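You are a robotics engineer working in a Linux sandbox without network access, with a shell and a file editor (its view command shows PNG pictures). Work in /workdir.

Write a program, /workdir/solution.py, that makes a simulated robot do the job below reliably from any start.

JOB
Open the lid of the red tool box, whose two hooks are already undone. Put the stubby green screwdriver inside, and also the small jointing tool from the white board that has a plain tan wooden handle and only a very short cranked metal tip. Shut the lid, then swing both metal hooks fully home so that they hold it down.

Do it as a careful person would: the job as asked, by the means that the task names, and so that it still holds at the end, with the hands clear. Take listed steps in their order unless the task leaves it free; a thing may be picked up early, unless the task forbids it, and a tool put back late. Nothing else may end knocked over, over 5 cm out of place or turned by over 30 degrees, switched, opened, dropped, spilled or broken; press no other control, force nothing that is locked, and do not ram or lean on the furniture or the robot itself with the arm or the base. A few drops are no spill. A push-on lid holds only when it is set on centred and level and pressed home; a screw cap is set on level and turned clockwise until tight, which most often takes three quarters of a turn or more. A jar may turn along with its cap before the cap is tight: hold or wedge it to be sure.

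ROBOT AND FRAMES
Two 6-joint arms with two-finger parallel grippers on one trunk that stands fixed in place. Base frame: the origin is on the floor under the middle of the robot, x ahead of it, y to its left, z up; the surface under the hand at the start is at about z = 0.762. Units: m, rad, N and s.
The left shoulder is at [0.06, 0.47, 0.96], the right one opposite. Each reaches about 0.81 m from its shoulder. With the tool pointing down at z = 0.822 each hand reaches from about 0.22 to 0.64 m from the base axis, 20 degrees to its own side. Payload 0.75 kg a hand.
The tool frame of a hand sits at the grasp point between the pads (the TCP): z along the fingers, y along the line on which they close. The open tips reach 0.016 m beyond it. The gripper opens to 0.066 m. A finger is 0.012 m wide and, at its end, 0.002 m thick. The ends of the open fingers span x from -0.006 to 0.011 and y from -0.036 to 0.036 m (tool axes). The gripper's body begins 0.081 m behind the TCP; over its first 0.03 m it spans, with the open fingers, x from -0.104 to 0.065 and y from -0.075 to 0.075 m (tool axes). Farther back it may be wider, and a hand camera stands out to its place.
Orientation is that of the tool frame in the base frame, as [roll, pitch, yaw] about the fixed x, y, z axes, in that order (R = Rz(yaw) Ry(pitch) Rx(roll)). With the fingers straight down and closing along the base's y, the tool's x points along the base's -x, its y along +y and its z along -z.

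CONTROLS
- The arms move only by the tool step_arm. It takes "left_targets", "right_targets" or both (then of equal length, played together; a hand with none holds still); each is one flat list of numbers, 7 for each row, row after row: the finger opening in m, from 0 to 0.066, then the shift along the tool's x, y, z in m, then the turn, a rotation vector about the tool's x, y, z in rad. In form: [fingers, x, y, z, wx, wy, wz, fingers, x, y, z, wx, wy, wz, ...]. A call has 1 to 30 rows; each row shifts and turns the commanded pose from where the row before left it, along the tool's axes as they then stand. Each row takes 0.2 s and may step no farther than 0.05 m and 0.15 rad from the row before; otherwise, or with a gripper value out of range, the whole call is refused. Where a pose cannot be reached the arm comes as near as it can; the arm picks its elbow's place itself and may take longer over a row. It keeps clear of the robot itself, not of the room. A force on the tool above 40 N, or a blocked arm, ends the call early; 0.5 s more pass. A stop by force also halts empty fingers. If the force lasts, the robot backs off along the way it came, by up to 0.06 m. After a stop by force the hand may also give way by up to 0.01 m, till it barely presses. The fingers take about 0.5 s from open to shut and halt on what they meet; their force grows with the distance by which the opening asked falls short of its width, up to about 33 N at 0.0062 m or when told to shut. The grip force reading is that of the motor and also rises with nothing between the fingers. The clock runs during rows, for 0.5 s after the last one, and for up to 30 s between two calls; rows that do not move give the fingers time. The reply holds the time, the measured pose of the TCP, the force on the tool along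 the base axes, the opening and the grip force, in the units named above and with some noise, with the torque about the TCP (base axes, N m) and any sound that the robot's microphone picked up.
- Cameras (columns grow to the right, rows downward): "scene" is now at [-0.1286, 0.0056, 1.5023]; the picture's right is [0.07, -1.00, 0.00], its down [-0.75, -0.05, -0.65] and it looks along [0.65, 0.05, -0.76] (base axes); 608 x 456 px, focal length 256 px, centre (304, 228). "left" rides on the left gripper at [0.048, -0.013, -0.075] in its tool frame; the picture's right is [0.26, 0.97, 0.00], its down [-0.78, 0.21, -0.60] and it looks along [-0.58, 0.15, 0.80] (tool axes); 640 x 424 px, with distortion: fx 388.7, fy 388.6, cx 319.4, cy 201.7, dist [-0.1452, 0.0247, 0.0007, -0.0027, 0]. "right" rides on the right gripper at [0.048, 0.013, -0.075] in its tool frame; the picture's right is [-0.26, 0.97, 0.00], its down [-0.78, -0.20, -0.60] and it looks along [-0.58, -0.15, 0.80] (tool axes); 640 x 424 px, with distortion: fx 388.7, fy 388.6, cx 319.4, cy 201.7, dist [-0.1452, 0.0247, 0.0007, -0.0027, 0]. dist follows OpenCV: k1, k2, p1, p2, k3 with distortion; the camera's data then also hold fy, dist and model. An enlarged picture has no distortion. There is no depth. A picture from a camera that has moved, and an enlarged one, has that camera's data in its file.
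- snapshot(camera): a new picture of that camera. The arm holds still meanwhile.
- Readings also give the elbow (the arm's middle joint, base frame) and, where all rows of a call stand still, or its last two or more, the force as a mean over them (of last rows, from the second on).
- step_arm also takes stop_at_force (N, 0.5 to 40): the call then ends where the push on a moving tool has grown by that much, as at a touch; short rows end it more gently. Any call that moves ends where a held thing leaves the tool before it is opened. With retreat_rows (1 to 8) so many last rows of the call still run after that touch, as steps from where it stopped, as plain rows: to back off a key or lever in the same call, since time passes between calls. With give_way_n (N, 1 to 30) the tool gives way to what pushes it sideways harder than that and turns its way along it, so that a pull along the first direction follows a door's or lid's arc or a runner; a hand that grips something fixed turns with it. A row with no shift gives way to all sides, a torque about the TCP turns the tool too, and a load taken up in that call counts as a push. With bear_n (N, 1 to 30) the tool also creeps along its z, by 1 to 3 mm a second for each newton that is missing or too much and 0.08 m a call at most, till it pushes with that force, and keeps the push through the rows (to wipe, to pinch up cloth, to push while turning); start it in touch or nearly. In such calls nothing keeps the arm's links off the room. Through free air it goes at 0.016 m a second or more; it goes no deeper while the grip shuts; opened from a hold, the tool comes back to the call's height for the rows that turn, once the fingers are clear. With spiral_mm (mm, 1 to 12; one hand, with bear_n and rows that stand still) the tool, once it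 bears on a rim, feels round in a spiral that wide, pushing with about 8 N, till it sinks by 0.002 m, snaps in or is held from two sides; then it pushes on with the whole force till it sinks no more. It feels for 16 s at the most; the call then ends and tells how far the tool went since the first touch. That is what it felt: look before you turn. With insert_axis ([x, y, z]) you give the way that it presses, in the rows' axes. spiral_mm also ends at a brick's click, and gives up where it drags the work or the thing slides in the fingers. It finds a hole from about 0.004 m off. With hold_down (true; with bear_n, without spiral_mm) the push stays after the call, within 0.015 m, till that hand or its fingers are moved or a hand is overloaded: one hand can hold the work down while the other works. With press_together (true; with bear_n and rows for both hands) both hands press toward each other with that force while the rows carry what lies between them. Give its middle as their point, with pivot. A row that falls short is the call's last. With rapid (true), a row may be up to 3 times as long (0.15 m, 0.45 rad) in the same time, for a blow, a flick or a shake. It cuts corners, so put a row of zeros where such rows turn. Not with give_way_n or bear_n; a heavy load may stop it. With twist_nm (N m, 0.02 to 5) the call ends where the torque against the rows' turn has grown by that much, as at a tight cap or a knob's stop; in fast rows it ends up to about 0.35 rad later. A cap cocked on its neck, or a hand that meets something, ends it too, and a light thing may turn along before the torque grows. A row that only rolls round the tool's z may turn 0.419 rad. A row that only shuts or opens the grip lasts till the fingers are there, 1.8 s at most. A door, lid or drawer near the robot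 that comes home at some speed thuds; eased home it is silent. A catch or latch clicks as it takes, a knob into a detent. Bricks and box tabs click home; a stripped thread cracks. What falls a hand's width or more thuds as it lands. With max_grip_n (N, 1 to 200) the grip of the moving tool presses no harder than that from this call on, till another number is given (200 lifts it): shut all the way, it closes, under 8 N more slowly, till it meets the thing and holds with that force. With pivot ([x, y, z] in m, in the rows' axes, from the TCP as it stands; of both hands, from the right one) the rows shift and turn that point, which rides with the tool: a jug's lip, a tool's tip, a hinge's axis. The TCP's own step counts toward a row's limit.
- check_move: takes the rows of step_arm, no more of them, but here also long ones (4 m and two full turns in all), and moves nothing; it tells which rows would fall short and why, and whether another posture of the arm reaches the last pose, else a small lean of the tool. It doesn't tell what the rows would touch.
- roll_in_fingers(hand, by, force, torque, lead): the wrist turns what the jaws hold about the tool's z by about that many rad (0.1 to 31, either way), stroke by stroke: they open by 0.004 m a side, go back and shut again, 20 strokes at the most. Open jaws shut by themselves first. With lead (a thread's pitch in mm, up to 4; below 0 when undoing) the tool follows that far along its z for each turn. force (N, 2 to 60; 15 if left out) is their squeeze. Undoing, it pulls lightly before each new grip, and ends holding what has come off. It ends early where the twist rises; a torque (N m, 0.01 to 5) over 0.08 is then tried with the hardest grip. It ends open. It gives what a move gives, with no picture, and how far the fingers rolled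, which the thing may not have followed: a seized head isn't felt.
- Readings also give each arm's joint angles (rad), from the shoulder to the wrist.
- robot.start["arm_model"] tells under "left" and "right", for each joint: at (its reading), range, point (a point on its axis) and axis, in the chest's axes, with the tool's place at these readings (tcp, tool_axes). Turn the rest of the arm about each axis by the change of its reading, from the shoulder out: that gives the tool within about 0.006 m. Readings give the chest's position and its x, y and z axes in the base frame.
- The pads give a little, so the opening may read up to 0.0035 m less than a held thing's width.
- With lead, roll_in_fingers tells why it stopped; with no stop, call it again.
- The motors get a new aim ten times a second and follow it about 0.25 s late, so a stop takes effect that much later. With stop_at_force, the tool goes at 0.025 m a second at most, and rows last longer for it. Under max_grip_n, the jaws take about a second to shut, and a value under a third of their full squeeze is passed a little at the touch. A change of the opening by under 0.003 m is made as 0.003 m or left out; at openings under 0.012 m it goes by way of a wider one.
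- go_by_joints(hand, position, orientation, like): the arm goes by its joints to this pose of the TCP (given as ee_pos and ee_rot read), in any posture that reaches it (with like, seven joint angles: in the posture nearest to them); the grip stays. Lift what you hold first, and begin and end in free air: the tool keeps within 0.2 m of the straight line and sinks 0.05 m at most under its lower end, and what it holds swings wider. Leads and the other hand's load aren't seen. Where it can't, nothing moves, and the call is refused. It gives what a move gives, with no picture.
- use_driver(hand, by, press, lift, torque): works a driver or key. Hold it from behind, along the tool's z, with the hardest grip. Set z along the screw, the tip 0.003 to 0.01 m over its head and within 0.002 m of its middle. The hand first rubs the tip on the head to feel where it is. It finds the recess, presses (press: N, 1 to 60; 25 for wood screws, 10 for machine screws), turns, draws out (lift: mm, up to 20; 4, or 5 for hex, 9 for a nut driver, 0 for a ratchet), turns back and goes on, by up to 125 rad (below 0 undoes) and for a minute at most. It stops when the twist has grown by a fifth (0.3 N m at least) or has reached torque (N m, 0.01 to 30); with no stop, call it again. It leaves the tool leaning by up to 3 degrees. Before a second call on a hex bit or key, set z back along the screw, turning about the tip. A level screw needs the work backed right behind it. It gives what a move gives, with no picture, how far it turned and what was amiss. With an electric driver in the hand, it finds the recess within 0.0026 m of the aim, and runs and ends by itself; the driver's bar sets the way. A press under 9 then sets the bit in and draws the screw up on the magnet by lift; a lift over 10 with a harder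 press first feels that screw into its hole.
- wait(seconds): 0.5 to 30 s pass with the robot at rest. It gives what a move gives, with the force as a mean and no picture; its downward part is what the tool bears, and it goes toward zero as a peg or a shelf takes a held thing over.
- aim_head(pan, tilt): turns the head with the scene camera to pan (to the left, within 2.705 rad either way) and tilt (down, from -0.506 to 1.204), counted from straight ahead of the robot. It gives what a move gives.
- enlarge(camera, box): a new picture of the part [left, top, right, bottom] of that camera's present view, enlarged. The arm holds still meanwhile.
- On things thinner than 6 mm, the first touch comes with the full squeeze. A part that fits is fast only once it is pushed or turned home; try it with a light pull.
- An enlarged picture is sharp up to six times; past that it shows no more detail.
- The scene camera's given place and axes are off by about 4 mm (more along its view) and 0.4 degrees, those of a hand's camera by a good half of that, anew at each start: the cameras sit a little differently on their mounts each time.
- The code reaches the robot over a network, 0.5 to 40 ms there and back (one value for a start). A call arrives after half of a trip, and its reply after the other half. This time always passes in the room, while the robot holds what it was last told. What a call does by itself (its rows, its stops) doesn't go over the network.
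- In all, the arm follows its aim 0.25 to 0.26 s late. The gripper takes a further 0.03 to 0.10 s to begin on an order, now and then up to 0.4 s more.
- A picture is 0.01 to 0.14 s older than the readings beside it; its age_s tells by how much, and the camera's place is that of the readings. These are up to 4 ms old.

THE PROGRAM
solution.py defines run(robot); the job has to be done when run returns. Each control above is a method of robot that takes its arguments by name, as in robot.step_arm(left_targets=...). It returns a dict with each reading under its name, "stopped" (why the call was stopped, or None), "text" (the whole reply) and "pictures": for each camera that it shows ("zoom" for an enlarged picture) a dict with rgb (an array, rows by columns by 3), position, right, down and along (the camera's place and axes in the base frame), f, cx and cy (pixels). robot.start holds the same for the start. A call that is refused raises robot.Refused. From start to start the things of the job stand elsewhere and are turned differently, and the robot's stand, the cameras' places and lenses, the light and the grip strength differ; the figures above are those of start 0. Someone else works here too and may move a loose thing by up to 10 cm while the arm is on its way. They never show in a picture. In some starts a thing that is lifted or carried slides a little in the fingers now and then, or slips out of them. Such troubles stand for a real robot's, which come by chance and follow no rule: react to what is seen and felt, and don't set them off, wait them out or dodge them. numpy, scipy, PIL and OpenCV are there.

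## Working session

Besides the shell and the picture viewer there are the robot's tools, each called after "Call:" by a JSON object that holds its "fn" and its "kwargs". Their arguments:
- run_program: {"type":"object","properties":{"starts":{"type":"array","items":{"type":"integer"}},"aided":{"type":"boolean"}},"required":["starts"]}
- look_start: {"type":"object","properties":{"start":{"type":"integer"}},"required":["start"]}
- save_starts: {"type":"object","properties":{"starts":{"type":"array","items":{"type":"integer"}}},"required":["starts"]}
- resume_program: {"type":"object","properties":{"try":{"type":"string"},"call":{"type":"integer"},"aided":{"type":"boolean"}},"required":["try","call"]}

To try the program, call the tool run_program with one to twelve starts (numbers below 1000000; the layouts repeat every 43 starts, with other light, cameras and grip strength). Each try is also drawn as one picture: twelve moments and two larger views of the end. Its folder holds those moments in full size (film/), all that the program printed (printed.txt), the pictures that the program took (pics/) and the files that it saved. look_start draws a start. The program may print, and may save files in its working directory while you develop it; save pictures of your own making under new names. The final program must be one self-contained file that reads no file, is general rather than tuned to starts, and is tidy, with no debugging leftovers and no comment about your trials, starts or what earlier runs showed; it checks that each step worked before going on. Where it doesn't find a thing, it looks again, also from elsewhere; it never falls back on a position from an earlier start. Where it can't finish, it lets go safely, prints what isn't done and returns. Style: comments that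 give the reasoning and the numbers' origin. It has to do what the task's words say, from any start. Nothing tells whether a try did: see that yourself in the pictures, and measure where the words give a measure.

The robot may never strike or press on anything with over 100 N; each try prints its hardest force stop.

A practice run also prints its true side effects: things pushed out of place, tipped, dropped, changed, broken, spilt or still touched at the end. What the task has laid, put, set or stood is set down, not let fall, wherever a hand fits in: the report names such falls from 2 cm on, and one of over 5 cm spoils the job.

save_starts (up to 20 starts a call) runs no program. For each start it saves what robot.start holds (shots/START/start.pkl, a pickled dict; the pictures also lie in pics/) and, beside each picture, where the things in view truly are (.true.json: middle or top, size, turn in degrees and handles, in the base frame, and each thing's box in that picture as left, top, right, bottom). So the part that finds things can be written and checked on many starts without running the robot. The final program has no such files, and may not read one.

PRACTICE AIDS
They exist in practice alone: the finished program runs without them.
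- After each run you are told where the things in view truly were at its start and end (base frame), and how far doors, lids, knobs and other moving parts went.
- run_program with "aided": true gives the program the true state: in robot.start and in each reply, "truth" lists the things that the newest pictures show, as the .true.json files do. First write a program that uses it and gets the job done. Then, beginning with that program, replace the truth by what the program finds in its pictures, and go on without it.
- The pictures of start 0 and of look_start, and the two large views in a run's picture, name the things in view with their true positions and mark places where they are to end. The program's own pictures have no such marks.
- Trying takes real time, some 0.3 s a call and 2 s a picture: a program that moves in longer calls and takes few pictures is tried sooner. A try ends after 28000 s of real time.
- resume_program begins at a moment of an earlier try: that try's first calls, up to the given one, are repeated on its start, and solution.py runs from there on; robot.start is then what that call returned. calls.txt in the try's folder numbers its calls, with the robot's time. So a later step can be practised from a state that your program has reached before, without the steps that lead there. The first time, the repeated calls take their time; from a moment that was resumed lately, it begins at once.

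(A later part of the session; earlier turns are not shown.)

View /workdir/view/a.png

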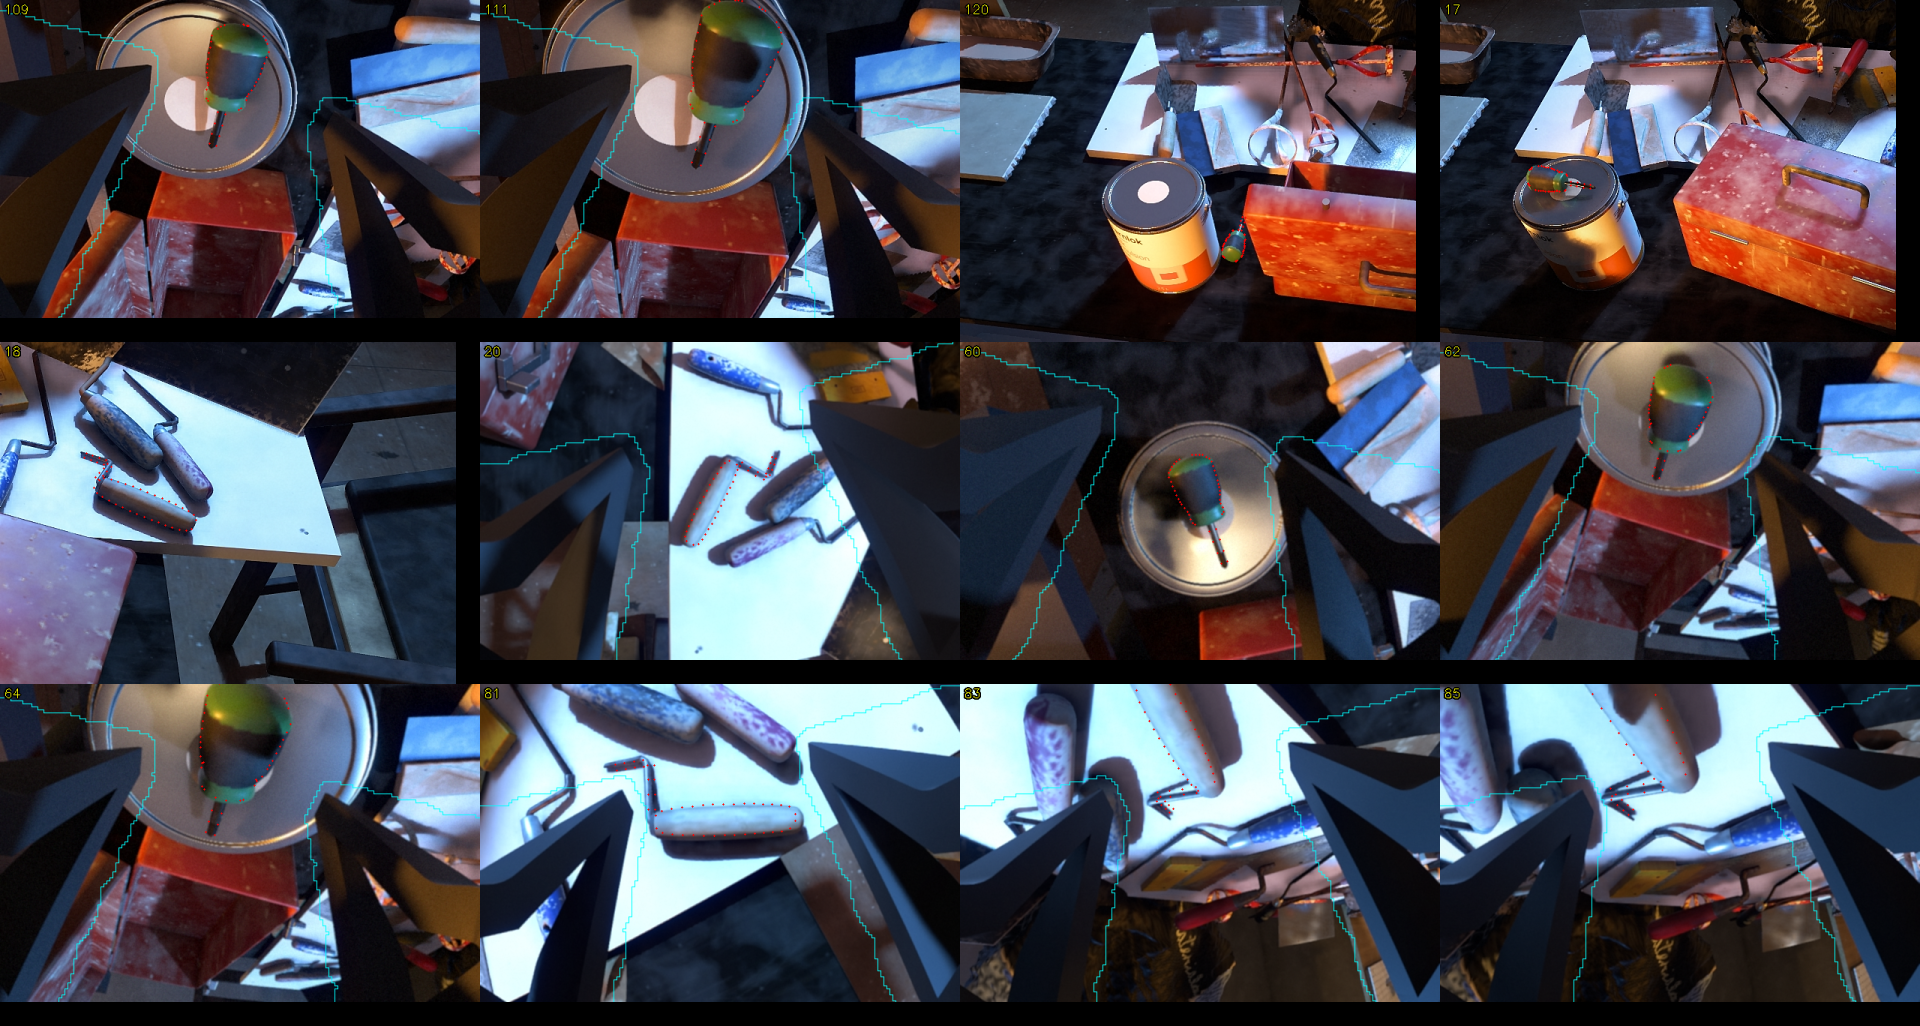

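```bash
cd /workdir && wc -l src/*.py dev/*.py && cat src/a_geom.py
```

```text
   355 src/a_geom.py
   241 src/b_plans.py
   342 src/c_sight.py
   134 src/d_arm.py
   144 src/e_things.py
   476 src/f_job.py
    80 dev/base.py
    24 dev/e1.py
    23 dev/e2.py
    22 dev/e3.py
    36 dev/e4.py
    28 dev/err1.py
    21 dev/feas.py
    14 dev/feas2.py
    10 dev/feas3.py
    69 dev/fit0.py
    21 dev/fr.py
    15 dev/fr2.py
    22 dev/hk.py
    31 dev/lib.py
     9 dev/prof.py
    13 dev/st2.py
    13 dev/st3.py
     8 dev/st4.py
    18 dev/stand.py
     2 dev/sub.py
    10 dev/t1.py
     6 dev/t2.py
     9 dev/t3.py
    22 dev/t4.py
    52 dev/util.py
    15 dev/z_aid.py
    52 dev/z_log.py
  2337 total
import itertools
from collections import namedtuple
from functools import partial

import cv2
import numpy as np
from scipy.interpolate import interp1d
from scipy.ndimage import maximum_filter1d
from scipy.spatial.transform import Rotation

# ---------------------------------------------------------------- measures (m, rad)
TABLE = 0.762                      # height of the bench top, as given
# The tool box in its own frame: origin under its middle, x toward the hooks, y along the
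# hinge, z up.  Measured on enlarged pictures.
HALF_W, HALF_L = 0.095, 0.2
RIM, LID_TOP, WALL = 0.12, 0.162, 0.003
HINGE = np.array([-0.097, 0, RIM])
LID_OPEN = np.radians(105)         # the lid rests on its stop here
BAR_Z, BAR_HALF, BAR_R = 0.194, 0.06, 0.006            # the lid's handle
HOOK_Y, HOOK_Z = 0.11, 0.092       # the hooks' pivots; a hook stands upright when home
HOOK_UNDONE = np.radians(50)       # an undone hook rests on its stop here, leaning outward
PIN_Z = 0.139
# A hook's boss, arm, head and thumb tab, as corners in its frame (y points outward).
HOOK_PARTS = np.array([[(2, -7, -7), (8, 16, 10)], [(2, 6, 10), (8, 16, 52)],
                       [(2, -8, 52), (8, 16, 64)], [(8, 8, 44), (26, 16, 64)]]) / 1000
TIN_R, TIN_TOP = 0.074, 0.923      # the paint tin
BOARD_TOP = 0.778                  # the white board

# The two tools, each in a frame at the middle of its handle with x toward the tip: the handle's
# radius and half length, its outline as (x, radius), and the line of the metal as (x, y).
Tool = namedtuple("Tool", "name radius half outline metal")
SCREWDRIVER = Tool("screwdriver", 0.0168, 0.027,
                   ((-0.0275, 0.004), (-0.025, 0.012), (-0.019, 0.0177), (0, 0.017),
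                    (0.008, 0.0157), (0.015, 0.0132), (0.022, 0.014), (0.026, 0.011)),
                   ((0.027, 0), (0.067, 0)))
JOINTER = Tool("jointer", 0.013, 0.06,
               ((-0.06, 0.003), (-0.058, 0.008), (-0.052, 0.011), (-0.02, 0.013), (0.015, 0.013),
                (0.05, 0.0105), (0.057, 0.008), (0.06, 0.003)),
               ((0.062, 0), (0.0635, -0.055), (0.096, -0.051)))
METAL_R = 0.0028
TOOLS = SCREWDRIVER, JOINTER

# The arm's links, from the lengths between the axes in the robot's arm model.
UPPER, FORE, HAND, CRANK = 0.3058, 0.3, 0.2, 0.1959
OPEN = 0.066
TIP = np.array([0.003, 0, 0.016])  # the middle of the shut finger tips, in the tool frame
X, Y, Z = np.eye(3)
LEFT, RIGHT = -1, 1                # the arms mirror each other, so a side is also a sign
NAME = {LEFT: "left", RIGHT: "right"}


class Trouble(Exception):
    """A step that can't be finished."""


# ---------------------------------------------------------------- poses: 4x4, also in stacks
def unit(v):
    v = np.asarray(v, float)
    return v / np.linalg.norm(v, axis=-1, keepdims=True)


def shift(p):
    p = np.asarray(p, float)
    T = np.zeros(p.shape[:-1] + (4, 4)) + np.eye(4)
    T[..., :3, 3] = p
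    return T


def turn(axis, angle):
    """Rotation about the x, y or z axis (0, 1, 2)."""
    angle = np.asarray(angle, float)
    T = np.zeros(angle.shape + (4, 4)) + np.eye(4)
    i, j = (axis + 1) % 3, (axis + 2) % 3
    T[..., i, i] = T[..., j, j] = np.cos(angle)
    T[..., j, i] = np.sin(angle)
    T[..., i, j] = -np.sin(angle)
    return T


def slide(axis, length):
    return shift(np.asarray(length, float)[..., None] * np.eye(3)[axis])


def nudge(v):
    """Pose from a shift and a rotation vector."""
    T = shift(v[:3])
    T[:3, :3] = Rotation.from_rotvec(v[3:]).as_matrix()
    return T


def twist(T):
    """Shift and rotation vector of a pose."""
    return np.r_[T[:3, 3], Rotation.from_matrix(T[:3, :3]).as_rotvec()]


def inv(T):
    return np.linalg.inv(T)


def place(T, points):
    """Points (n, 3) of a frame, carried by its pose or stack of poses."""
    return np.asarray(points, float) @ np.swapaxes(T[..., :3, :3], -1, -2) + T[..., None, :3, 3]


def grid(*axes):
    """All combinations of the values, one array for each axis."""
    return [a.ravel() for a in np.meshgrid(*axes, indexing="ij")]


def degrees(first, last, step):
    return np.radians(np.arange(first, last + step / 2, step))


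def on_bench(x, y, yaw, z=TABLE):
    return shift(np.stack(np.broadcast_arrays(x, y, z), -1)) @ turn(2, yaw)


def yaw_of(T):
    return np.arctan2(T[..., 1, 0], T[..., 0, 0])


def between(first, last, t):
    """The pose at the fraction t of the straight way from one pose to another."""
    return first @ nudge(t * twist(inv(first) @ last))


def apart(a, b):
    """Distance and angle between two poses."""
    v = twist(inv(a) @ b)
    return np.linalg.norm(v[:3]), np.linalg.norm(v[3:])


DOWN = turn(1, np.pi)              # fingers straight down, closing along y


def lid_pose(angle):
    """Carries what belongs to the shut lid to this opening angle, in the box frame."""
    return shift(HINGE) @ turn(1, -np.asarray(angle)) @ shift(-HINGE)


def hook_pose(end, angle):
    """Frame of the hook at the box's +y or -y end: z along its arm, x out of the face."""
    return shift([HALF_W, end * HOOK_Y, HOOK_Z]) @ turn(0, -end * np.asarray(angle))


# ---------------------------------------------------------------- the arms' kinematics
def shoulder(side):
    return np.array([0.06, -0.47 * side, 0.96])


def links(side, q):
    """Poses of the elbow, the wrist and the tool for joint angles (..., 6)."""
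    q = np.moveaxis(np.asarray(q, float), -1, 0)
    elbow = shift(shoulder(side)) @ turn(2, side * q[0]) @ turn(1, q[1] + CRANK) @ slide(2, UPPER)
    wrist = elbow @ turn(1, q[2] - CRANK) @ slide(2, FORE)
    tool = wrist @ turn(2, side * q[3]) @ turn(1, q[4]) @ turn(2, side * q[5]) @ slide(2, HAND)
    return elbow, wrist, tool


def tool_pose(side, q):
    return links(side, q)[2]


def joints(side, T):
    """Joint angles (elbow up, wrist bent forward) for tool poses, and the reach to spare.

    The reach to spare is in metres; what the joints have left to their limits is counted
    in at 0.12 m a radian.  Below zero a pose is not used: a stretched arm reads its own
    friction as a large force, and a straight wrist turns wildly.
    """
    v = T[..., :3, 3] - HAND * T[..., :3, 2] - shoulder(side)
    far = np.linalg.norm(v, axis=-1)
    d = np.clip(far, 0.05, UPPER + FORE - 1e-6)
    heading = np.arctan2(v[..., 1], v[..., 0])
    lean = (np.arctan2(np.hypot(v[..., 0], v[..., 1]), v[..., 2])
            - np.arccos((UPPER ** 2 + d ** 2 - FORE ** 2) / (2 * UPPER * d)))
    bend = np.arccos((d ** 2 - UPPER ** 2 - FORE ** 2) / (2 * UPPER * FORE))
    M = turn(1, -lean - bend) @ turn(2, -heading) @ T
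    q = np.stack([side * heading, lean - CRANK, bend + CRANK,
                  side * np.arctan2(M[..., 1, 2], M[..., 0, 2]),
                  np.arccos(np.clip(M[..., 2, 2], -1, 1)),
                  side * np.arctan2(M[..., 2, 1], -M[..., 2, 0])], -1)
    room = np.minimum(q - [-1.5, -1.3, -1, -2.3, 0.2, -2.93], [2.3, 1.17, 2.85, 2.3, 2.1, 2.93] - q)
    return q, np.minimum(0.587 - far, 0.12 * room.min(-1))


# ---------------------------------------------------------------- keeping clear
def finger_size(z):
    """Thickness and x span of a finger at tool z: a pyramid, as the pictures show it."""
    back = np.minimum(0.016 - z, 0.058)
    return 0.002 + 0.46 * back, -0.003 - 0.32 * back, 0.009 + 0.36 * back


def hand_balls(opening):
    """The gripper as balls (x, y, z, radius), the body's with 4 mm to spare."""
    balls = []
    for z in (0.015, 0.009, 0.001, -0.009, -0.021, -0.035, -0.05, -0.068):
        thick, x0, x1 = finger_size(z)
        r = thick / 2
        balls += [(x, s * (opening / 2 + r), z, r)
                  for x in np.linspace(x0 + 0.8 * r, x1 - 0.8 * r, 3) for s in (-1, 1)]
    balls += [(x, y, -0.097, 0.021)                                   # the rail
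              for x in (-0.026, 0, 0.026) for y in np.linspace(-0.064, 0.064, 7)]
    balls += [(0.05, y, -0.08, 0.02) for y in (-0.012, 0.012)]        # the hand camera
    balls += [(x, y, z, 0.022)                                        # the bracket opposite
              for x, z in ((-0.05, -0.115), (-0.07, -0.115), (-0.092, -0.1))
              for y in (-0.01, 0.01)]
    balls += [(0, 0, z, 0.043) for z in (-0.14, -0.17, -0.2)]         # the wrist
    return np.array(balls)


def arm_balls(side, q, opening, load=None):
    """Centres (..., n, 3) and radii (n) of balls that cover an arm and what it holds."""
    elbow, wrist, tool = links(side, q)
    hand = hand_balls(opening) if load is None else np.r_[hand_balls(opening), load]
    along = np.outer(np.linspace(0, -0.26, 7), Z)
    centres = [place(tool, hand[:, :3]), place(wrist, along), place(elbow, along[:5])]
    return (np.concatenate(centres, -2),
            np.r_[hand[:, 3], [0.047] * 7, 0.068, [0.055] * 4])


def tool_balls(tool, pose):
    """A tool that lies at this pose, as balls."""
    along = np.linspace(-1, 1, 5) * (tool.half - 0.7 * tool.radius)
    balls = [(x, 0, 0, tool.radius) for x in along]
    for a, b in zip(tool.metal, tool.metal[1:]):
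        balls += [(x, y, 0, 0.005) for x, y in np.linspace(a, b, 4)]
    balls = np.array(balls)
    return np.c_[place(pose, balls[:, :3]), balls[:, 3]]


def block(T, low, high, weight=1):
    """A solid cuboid between two corners in the frame T.

    A gap to it counts weight times, for things that the fingers are meant to come close to.
    """
    low, high = np.asarray(low, float), np.asarray(high, float)
    return inv(T @ shift((low + high) / 2)), np.abs(high - low) / 2, weight


def tool_solid(tool, pose):
    balls = tool_balls(tool, np.eye(4))
    return block(pose, (balls[:, :3] - balls[:, 3:]).min(0), (balls[:, :3] + balls[:, 3:]).max(0))


def tray(T, z0, z1):
    """Four walls of the box's outline between two heights."""
    w, l = HALF_W, HALF_L
    return ([block(T, (s * w, -l, z0), (s * (w - WALL), l, z1)) for s in (-1, 1)]
            + [block(T, (-w, s * l, z0), (w, s * (l - WALL), z1)) for s in (-1, 1)])


def box_solids(box, angle, handle=True, hooks=True):
    """The box with its lid at this angle; the part to be worked on can be left out."""
    lid = box @ lid_pose(angle)
    if angle < 0.1:
        solids = [block(box, (-HALF_W, -HALF_L, 0), (HALF_W, HALF_L, LID_TOP))]
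    else:
        solids = tray(box, 0, RIM) + tray(lid, RIM, LID_TOP)
        solids.append(block(lid, (-HALF_W, -HALF_L, LID_TOP - WALL), (HALF_W, HALF_L, LID_TOP)))
    if handle:
        solids.append(block(lid, (-BAR_R, -BAR_HALF - BAR_R, LID_TOP),
                            (BAR_R, BAR_HALF + BAR_R, BAR_Z + BAR_R)))
    for end in (-1, 1):
        solids.append(block(lid @ shift([HALF_W, end * HOOK_Y, PIN_Z]),
                            (0, -0.004, -0.004), (0.012, 0.004, 0.004)))
        if hooks:
            solids.append(block(box, (HALF_W, end * 0.095, 0.075),
                                (HALF_W + 0.026, end * 0.175, RIM + 0.025)))
    return solids


def slab(top, weight=1):
    """Everything in front of the robot up to this height."""
    return block(np.eye(4), (0, -2, 0), (2, 2, top), weight)


def tin_solids(tin, weight=1):
    """The tin as an eight-sided pillar, a little wider for the ears of its bail."""
    return [block(shift([*tin, 0]) @ turn(2, a), (-TIN_R - 0.004, -0.033, 0),
                  (TIN_R + 0.004, 0.033, TIN_TOP), weight) for a in degrees(0, 135, 45)]


# The robot's own deck and the mast of its head.
BODY = [block(np.eye(4), (-1, -0.6, 0), (0.185, 0.6, 0.84)),
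        block(np.eye(4), (-1, -0.25, 0), (0, 0.25, 2))]


def arm_solids(side, q):
    """An arm as an obstacle for the other one."""
    elbow, wrist, tool = links(side, q)
    return [block(tool, (-0.025, -0.05, -0.08), (0.03, 0.05, 0.016)),
            block(tool, (-0.115, -0.085, -0.135), (0.075, 0.085, -0.06)),
            block(tool, (-0.045, -0.045, -0.24), (0.045, 0.045, -0.12)),
            block(wrist, (-0.05, -0.05, -FORE), (0.05, 0.05, 0.04)),
            block(elbow, (-0.06, -0.06, -UPPER), (0.06, 0.06, 0.06))]


def clearance(centres, radii, solids):
    """The narrowest gap between each set of balls and the solids; below zero they meet."""
    gap = np.full(centres.shape[:-2], 1.0)
    flat = centres.reshape(-1, 3).T
    for into, half, weight in solids:
        d = np.abs(into[:3, :3] @ flat + into[:3, 3:]) - half[:, None]
        away = np.sqrt((np.maximum(d, 0) ** 2).sum(0)) + np.minimum(d.max(0), 0)
        gap = np.minimum(gap, weight * (away.reshape(centres.shape[:-1]) - radii).min(-1))
    return gap


Plan = namedtuple("Plan", "merit side index path")


def best_plans(paths, cost, openings, scenes, sides=(LEFT, RIGHT), load=None, count=1):
    """The best of many tool paths (n, steps, 4, 4), for any of the arms named.

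    openings and scenes hold the finger opening and the solids for each step.  A path's merit
    is in metres: its narrowest gap, counted up to 12 mm, and a third of its reach to spare,
    counted up to 30 mm, less its cost.  Paths are checked in the order of the merit that they
    could have at best, so most never need it.
    """
    plans = []
    for side in sides:
        q, spare = joints(side, paths)
        spare = spare.min(1)
        smooth = np.abs(np.diff(q, axis=1)).max((1, 2), initial=0) < 1.0
        base = np.minimum(np.minimum(spare, 0.03) / 3, spare) - cost
        order = np.argsort(-base)
        order = order[(smooth & (spare > -0.01))[order]]
        for first in range(0, len(order), 100):
            bar = plans[-1].merit if len(plans) == count else -1
            batch = order[first:first + 100]
            gap = np.full(len(batch), 0.012)
            if base[batch[0]] + gap[0] <= bar:
                break
            for step in range(len(scenes)):
                balls = arm_balls(side, q[batch, step], openings[step], load)
                gap = np.minimum(gap, clearance(*balls, scenes[step]))
                alive = (gap > 0.001) & (gap + base[batch] > bar)
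                batch, gap = batch[alive], gap[alive]
            plans += [Plan(g + base[i], side, i, paths[i]) for i, g in zip(batch, gap)]
            plans = sorted(plans, key=lambda plan: -plan.merit)[:count]
    return plans


def best_plan(*args, **named):
    return next(iter(best_plans(*args, **named)), None)


def merit(plan):
    return plan.merit if plan else -1


def chain(*parts):
    """Joins poses (n, 4, 4) and paths (n, steps, 4, 4) into paths."""
    return np.concatenate([p if p.ndim == 4 else p[:, None] for p in parts], 1)
```

```bash
cd /workdir && cat src/b_plans.py
```

```text
# ---------------------------------------------------------------- ways to do each step
# Each planner lays out a family of hand paths and lets best_plan choose.  The small costs
# prefer upright, central holds where reach and clearance leave the choice.
FLIPS = (0, np.pi)
BAR_OPENING = 0.04                 # leaves 14 mm on either side of the handle's bar
HOOK_OPENING = 0.05                # keeps the idle finger clear of the hook and its pin
RELAY = np.radians(27)             # lid angle at which a finger fits well under its edge


def plan_handle(box, room, first, last, sides):
    """Hold the lid's handle while the lid goes from one angle to another.

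    The round bar rolls between the pads, so the hand need not turn as far as the lid does.
    The path: standing off, the swing, standing off.
    """
    lean, pitch0, pitch1, flip, along = grid(degrees(-50, 50, 10), degrees(-40, 40, 10),
                                             degrees(-30, 50, 10), FLIPS, (-0.025, 0, 0.025))
    along = along * (1 + 0.5 * (along * lean < -0.005))    # tips that lean inward miss the posts
    t = np.linspace(0, 1, 3 + int(abs(last - first) / 0.3))
    angles = first + t * (last - first)
    pitch = pitch0[:, None] + t * (pitch1 - pitch0)[:, None]
    swing = (box @ lid_pose(angles) @ shift(BAR_Z * Z) @ slide(1, along)[:, None] @ turn(1, pitch)
             @ (turn(0, lean) @ DOWN @ turn(2, flip + np.pi / 2) @ slide(2, 0.002))[:, None])
    off = slide(2, -0.07)
    cost = 0.002 * np.abs(pitch1 - pitch0) + 0.002 * (pitch0 ** 2 + pitch1 ** 2 + lean ** 2)
    openings = [BAR_OPENING] * 2 + [2 * BAR_R] * (len(t) - 2) + [BAR_OPENING] * 2
    scenes = [room + box_solids(box, a, handle=False) for a in np.r_[first, angles, last]]
    return best_plan(chain(swing[:, 0] @ off, swing, swing[:, -1] @ off),
                     cost + 0.02 * np.abs(along), openings, scenes, sides)


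def plan_fork(box, room, holder, side):
    """Carry the lid between RELAY and wide open with the open fingers astride its front wall.

    holder is the other arm, which has the lid's handle at the lower end of this swing.
    The path: standing off, the swing upward, standing off.  The swing's second pose is 12 mm
    higher than its first, where the lower finger just bears the lid.
    """
    lean, lag0, lag1, flip, along = grid(
        degrees(-50, 50, 10), degrees(-10, 30, 10), degrees(10, 55, 15), FLIPS,
        (-0.165, -0.14, -0.075, -0.04, 0, 0.04, 0.075, 0.14, 0.165))
    t = np.r_[0, 0.045, np.linspace(0, 1, 7)[1:]]
    angles = RELAY + t * (LID_OPEN - RELAY)
    lag = lag0[:, None] + t * (lag1 - lag0)[:, None]
    swing = (box @ lid_pose(angles) @ shift([HALF_W, 0, (RIM + LID_TOP) / 2])
             @ slide(1, along)[:, None] @ turn(1, lag + np.pi / 2)
             @ (turn(0, lean) @ DOWN @ turn(2, flip + np.pi / 2) @ slide(2, 0.02))[:, None])
    off = slide(2, -0.07)
    scenes = [room + box_solids(box, a) for a in np.r_[RELAY, angles, LID_OPEN]]
    scenes[:3] = [solids + holder for solids in scenes[:3]]
    return best_plan(chain(swing[:, 0] @ off, swing, swing[:, -1] @ off),
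                     0.002 * (lag0 ** 2 + lag1 ** 2 + lean ** 2), [OPEN] * 10, scenes, [side])


def plan_lid(box, room):
    """Plans for the handle and, where one hand can't follow it all the way, for the fork."""
    alone = plan_handle(box, room, 0, LID_OPEN, (LEFT, RIGHT))
    options = [(merit(alone), alone, None)]
    for side in (LEFT, RIGHT) if merit(alone) < 0.008 else ():
        handle = plan_handle(box, room, 0, RELAY, [side])
        if handle:
            holder = arm_solids(side, joints(side, handle.path[-2])[0])
            fork = plan_fork(box, room, holder, -side)
            options.append((min(merit(handle), merit(fork)), handle, fork))
    return max(options, key=lambda option: option[0])


def plan_hook(box, room, end):
    """Push a hook's tab along its arc with one finger tip, from undone to home.

    The path: standing off, a finger's width outside the tab, the arc.  The solid tab is kept
    12 mm ahead of the tip throughout, so that no other part of the hand meets it much sooner.
    """
    lean, tilt, roll, finger, proud = grid(degrees(-30, 80, 10), degrees(-30, 50, 8),
                                           degrees(0, 340, 20), (-1, 1), (0.018, 0.022))
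    angles = np.linspace(HOOK_UNDONE + 0.25, 0, 5)
    tips = place(hook_pose(end, angles), [[0, end * 0.016, 0.052]])[:, 0]
    hand = turn(0, -end * lean) @ turn(1, tilt) @ DOWN @ turn(2, roll)
    arc = (box @ shift(tips) @ (slide(0, proud) @ hand
                                @ shift(-TIP - np.outer(finger, Y) * HOOK_OPENING / 2))[:, None])
    # The tip pushes best with its end or its flat pad; either should face along the arc,
    # most of all at the start, where the arc climbs steeply.
    way = hook_pose(end, np.array([HOOK_UNDONE, 0]))[:, :3, 1] * -end
    facing = np.hypot(np.maximum(hand[:, :3, 2] @ way.T, 0),
                      np.maximum(-finger[:, None] * hand[:, :3, 1] @ way.T, 0))
    cost = 0.02 * (1 - facing.min(1)) + 0.5 * (proud - 0.018) + 0.002 * lean ** 2
    low, high = HOOK_PARTS[3] * [1, end, 1]
    fixed = room + box_solids(box, 0, hooks=False)
    scenes = [fixed + [block(box @ hook_pose(end, a), low, high)]
              for a in np.r_[HOOK_UNDONE, np.minimum(angles - 0.23, HOOK_UNDONE)]]
    return best_plan(chain(arc[:, 0] @ slide(2, -0.07), arc), cost, [HOOK_OPENING] * 6, scenes)


def tool_opening(tool):
    """Wide enough for a few millimetres of error, narrow enough for tools that lie beside."""
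    return 2 * tool.radius + 0.022


def plan_picks(tool, pose, room):
    """Ways to take a lying tool by its handle, the best one for each lean of each hand.

    The finger tips go a few millimetres below the handle's axis.  The path: standing off with
    the camera on the tool, above it, at it, lifted.
    """
    support = pose[2, 3] - tool.radius
    under = block(shift([*pose[:2, 3], support]), (-0.07, -0.07, -0.2), (0.07, 0.07, 0), 3)
    skew, roll, along, dip = grid(degrees(-20, 20, 10), degrees(-21, 21, 7),
                                  np.array([-0.5, -0.2, 0, 0.2]) * tool.half,
                                  tool.radius - np.array([0.005, 0.008]))
    plans = []
    for side, pitch, flip in itertools.product(NAME, degrees(-60, 60, 10), FLIPS):
        hold = (pose @ slide(0, along) @ turn(2, skew) @ turn(0, roll) @ slide(2, -dip)
                @ turn(1, pitch) @ DOWN @ turn(2, flip) @ shift(-TIP))
        over = slide(2, 0.04) @ hold
        cost = (0.004 * pitch ** 2 + 0.03 * (roll ** 2 + skew ** 2) + 0.1 * np.abs(along)
                + (tool.radius - 0.005 - dip))
        paths = chain(over @ shift([0.02, 0, -0.05]), over, hold, slide(2, 0.07) @ hold)
        plans += best_plans(paths, cost, [tool_opening(tool)] * 4, [room + [under]] * 4, [side])
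    return sorted(plans, key=merit, reverse=True)


def grasp_of(pose, hand):
    """The hand's pose in the tool's frame, once the closing pads have squared the tool up."""
    held = inv(pose) @ hand
    skew = np.arctan(-held[0, 1] / held[1, 1])
    along = place(held, [TIP])[0, 0]
    return slide(0, along) @ turn(2, -skew) @ slide(0, -along) @ held


def plan_put(tool, grasp, box, room, side):
    """Lay a tool on the floor of the open box; grasp is the hand's pose in the tool's frame.

    The path runs from the floor up to above the rim.
    """
    # Where the hand can't lean as it did at the pick, the tool is set down on one end, with
    # its middle at most 2 cm higher than it will lie.
    slants = np.array([0, -0.5, 0.5, -1, 1]) * 0.024 / (tool.half + 0.016)
    x, y, yaw, slant, roll, aslant = grid(
        np.linspace(-0.04, 0.04, 5), np.linspace(-0.14, 0.14, 11), degrees(0, 345, 15),
        slants, degrees(-12, 12, 12), (0, 0.6))
    lying = turn(2, yaw) @ turn(1, slant) @ turn(0, roll)
    balls = tool_balls(tool, np.eye(4))
    height = WALL + 0.002 - (place(lying, balls[:, :3])[..., 2] - balls[:, 3]).min(1)
    down = box @ shift(np.c_[x, y, height]) @ lying @ grasp
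    way = Z - aslant[:, None] * down[:, :3, 2] * [1, 1, 0]
    cost = 0.3 * (height - WALL - 0.002 - tool.radius) + 0.01 * (slant ** 2 + roll ** 2)
    solids = [slab(TABLE, 3)] + room + box_solids(box, LID_OPEN)
    return best_plan(chain(*(shift(up * way) @ down for up in (0, 0.05, 0.1, 0.15))),
                     cost + 0.002 * aslant + 0.005 * np.abs(y), [tool_opening(tool)] * 4,
                     [solids] * 4, [side], tool_balls(tool, inv(grasp)))


def plan_stow(tool, pose, box, room, enough=0.012):
    """The merit of the best pick that also lets the hand lay the tool in the box, and that pick.

    What a pick would lack even with no box there is not counted against the box's place.
    """
    excused = 0.012 - min(max(map(merit, plan_picks(tool, pose, room)), default=0), 0.012)
    best, failed = (-1, None), []
    for pick in plan_picks(tool, pose, room + box_solids(box, LID_OPEN)):
        if best[0] >= min(pick.merit + excused, enough):
            break
        if any(pick.side == other.side and apart(pick.path[2], other.path[2])[1] < 0.4
               for other in failed):
            continue
        put = plan_put(tool, grasp_of(pose, pick.path[2]), box, room, pick.side)
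        if put:
            best = max(best, (min(pick.merit + excused, put.merit), pick), key=lambda b: b[0])
        else:
            failed.append(pick)
    return best


def plan_slide(first, last, lid, room):
    """Slide the box from one pose to another, squeezed between the shut hands' tips.

    Returns a plan for each end.  The path: standing off, the way with the box, standing off.
    """
    boxes = np.array([between(first, last, t) for t in np.linspace(0, 1, 4)])
    scenes = [room + box_solids(box, lid) for box in boxes[[0, 0, 1, 2, 3, 3]]]
    lean, swing, roll, height = grid(degrees(35, 75, 10), degrees(-60, 60, 15),
                                     degrees(0, 270, 90), (0.1,) if lid else (0.1, 0.135))
    options = []
    for across in (0, -0.035, 0.035, -0.065, 0.065):     # the tips have to face each other
        plans = {}
        for end in (-1, 1):
            tips = np.c_[0 * lean + across, 0 * lean + end * (HALF_L + 0.012), height]
            hand = (shift(tips) @ turn(2, swing) @ turn(0, -end * lean) @ DOWN @ turn(2, roll)
                    @ shift(-TIP))
            way = boxes @ hand[:, None]
            off = shift([0, 0, 0.04]) @ way @ slide(2, -0.02)
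            cost = 0.004 * ((lean - 1.0) ** 2 + swing ** 2) + 0.03 * abs(across)
            side = LEFT if end * first[1, 1] > 0 else RIGHT
            plans[end] = best_plan(chain(off[:, 0], way, off[:, -1]), cost, [0] * 6, scenes, [side])
        options.append((min(map(merit, plans.values())), plans))
    return max(options, key=lambda option: option[0])


def plan_view(target, distance, wish, side, mount, near, solids):
    """Put a hand's camera so that it sees the target, if possible along the direction wished.

    mount is the camera's pose on the hand; near are joint angles not to stray far from.
    """
    heading, tilt, roll, farther = grid(degrees(0, 340, 20), degrees(5, 65, 10),
                                        degrees(0, 340, 20), (1, 1.25))
    camera = (shift(target) @ turn(2, heading) @ turn(1, np.pi - tilt) @ turn(2, roll)
              @ slide(2, -distance * farther))
    sight = camera[:, :3, 2]
    hand = camera @ inv(mount)
    cost = (0.05 * (1 - sight @ unit(wish)) + 0.01 * (farther - 1)
            + 0.001 * ((joints(side, hand)[0] - near) ** 2).sum(1))
    cost += hidden(np.asarray(target) + 0.02 * Z, camera[:, :3, 3], solids) * 0.05
    padded = [(into, half + 0.015, weight) for into, half, weight in solids]
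    return best_plan(hand[:, None], cost, [OPEN], [padded], [side])


def plan_travel(side, start, goal, opening, solids, load=None):
    """Joint angles along a free way between two postures, or None.

    Tries the straight way, then ever wider detours, mostly upward.  The way keeps 25 mm clear,
    less near an end that is itself closer to something.
    """
    random = np.random.default_rng(0)
    ends = clearance(*arm_balls(side, np.array([start, goal]), opening, load), solids)
    for size in np.linspace(0, 1, 400):
        t = np.array([random.choice([0, 0.3]), random.choice([0.7, 1])])
        detour = random.normal([0, -0.6, 0.1, 0, 0, 0], [0.4, 0.4, 0.5, 0.5, 0.4, 0.3], (2, 6))
        corners = np.array([start, *(start + np.outer(t, goal - start) + size * detour), goal])
        check, spare = joints(side, tool_pose(side, corners[1:3]))
        if size and (spare.min() < 0 or not np.allclose(check, corners[1:3], atol=1e-4)):
            continue
        way = np.concatenate([np.linspace(a, b, 2 + int(np.abs(b - a).max() / 0.04))
                              for a, b in zip(corners, corners[1:])])
        tips = tool_pose(side, way)[:, :3, 3]
        wanted = np.min([end - 0.002 + 0.15 * np.linalg.norm(tips - tips[k], axis=1)
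                         for end, k in zip(ends, (0, -1))], 0)
        if (clearance(*arm_balls(side, way, opening, load), solids) > np.minimum(wanted, 0.025)).all():
            return way
    return None
```

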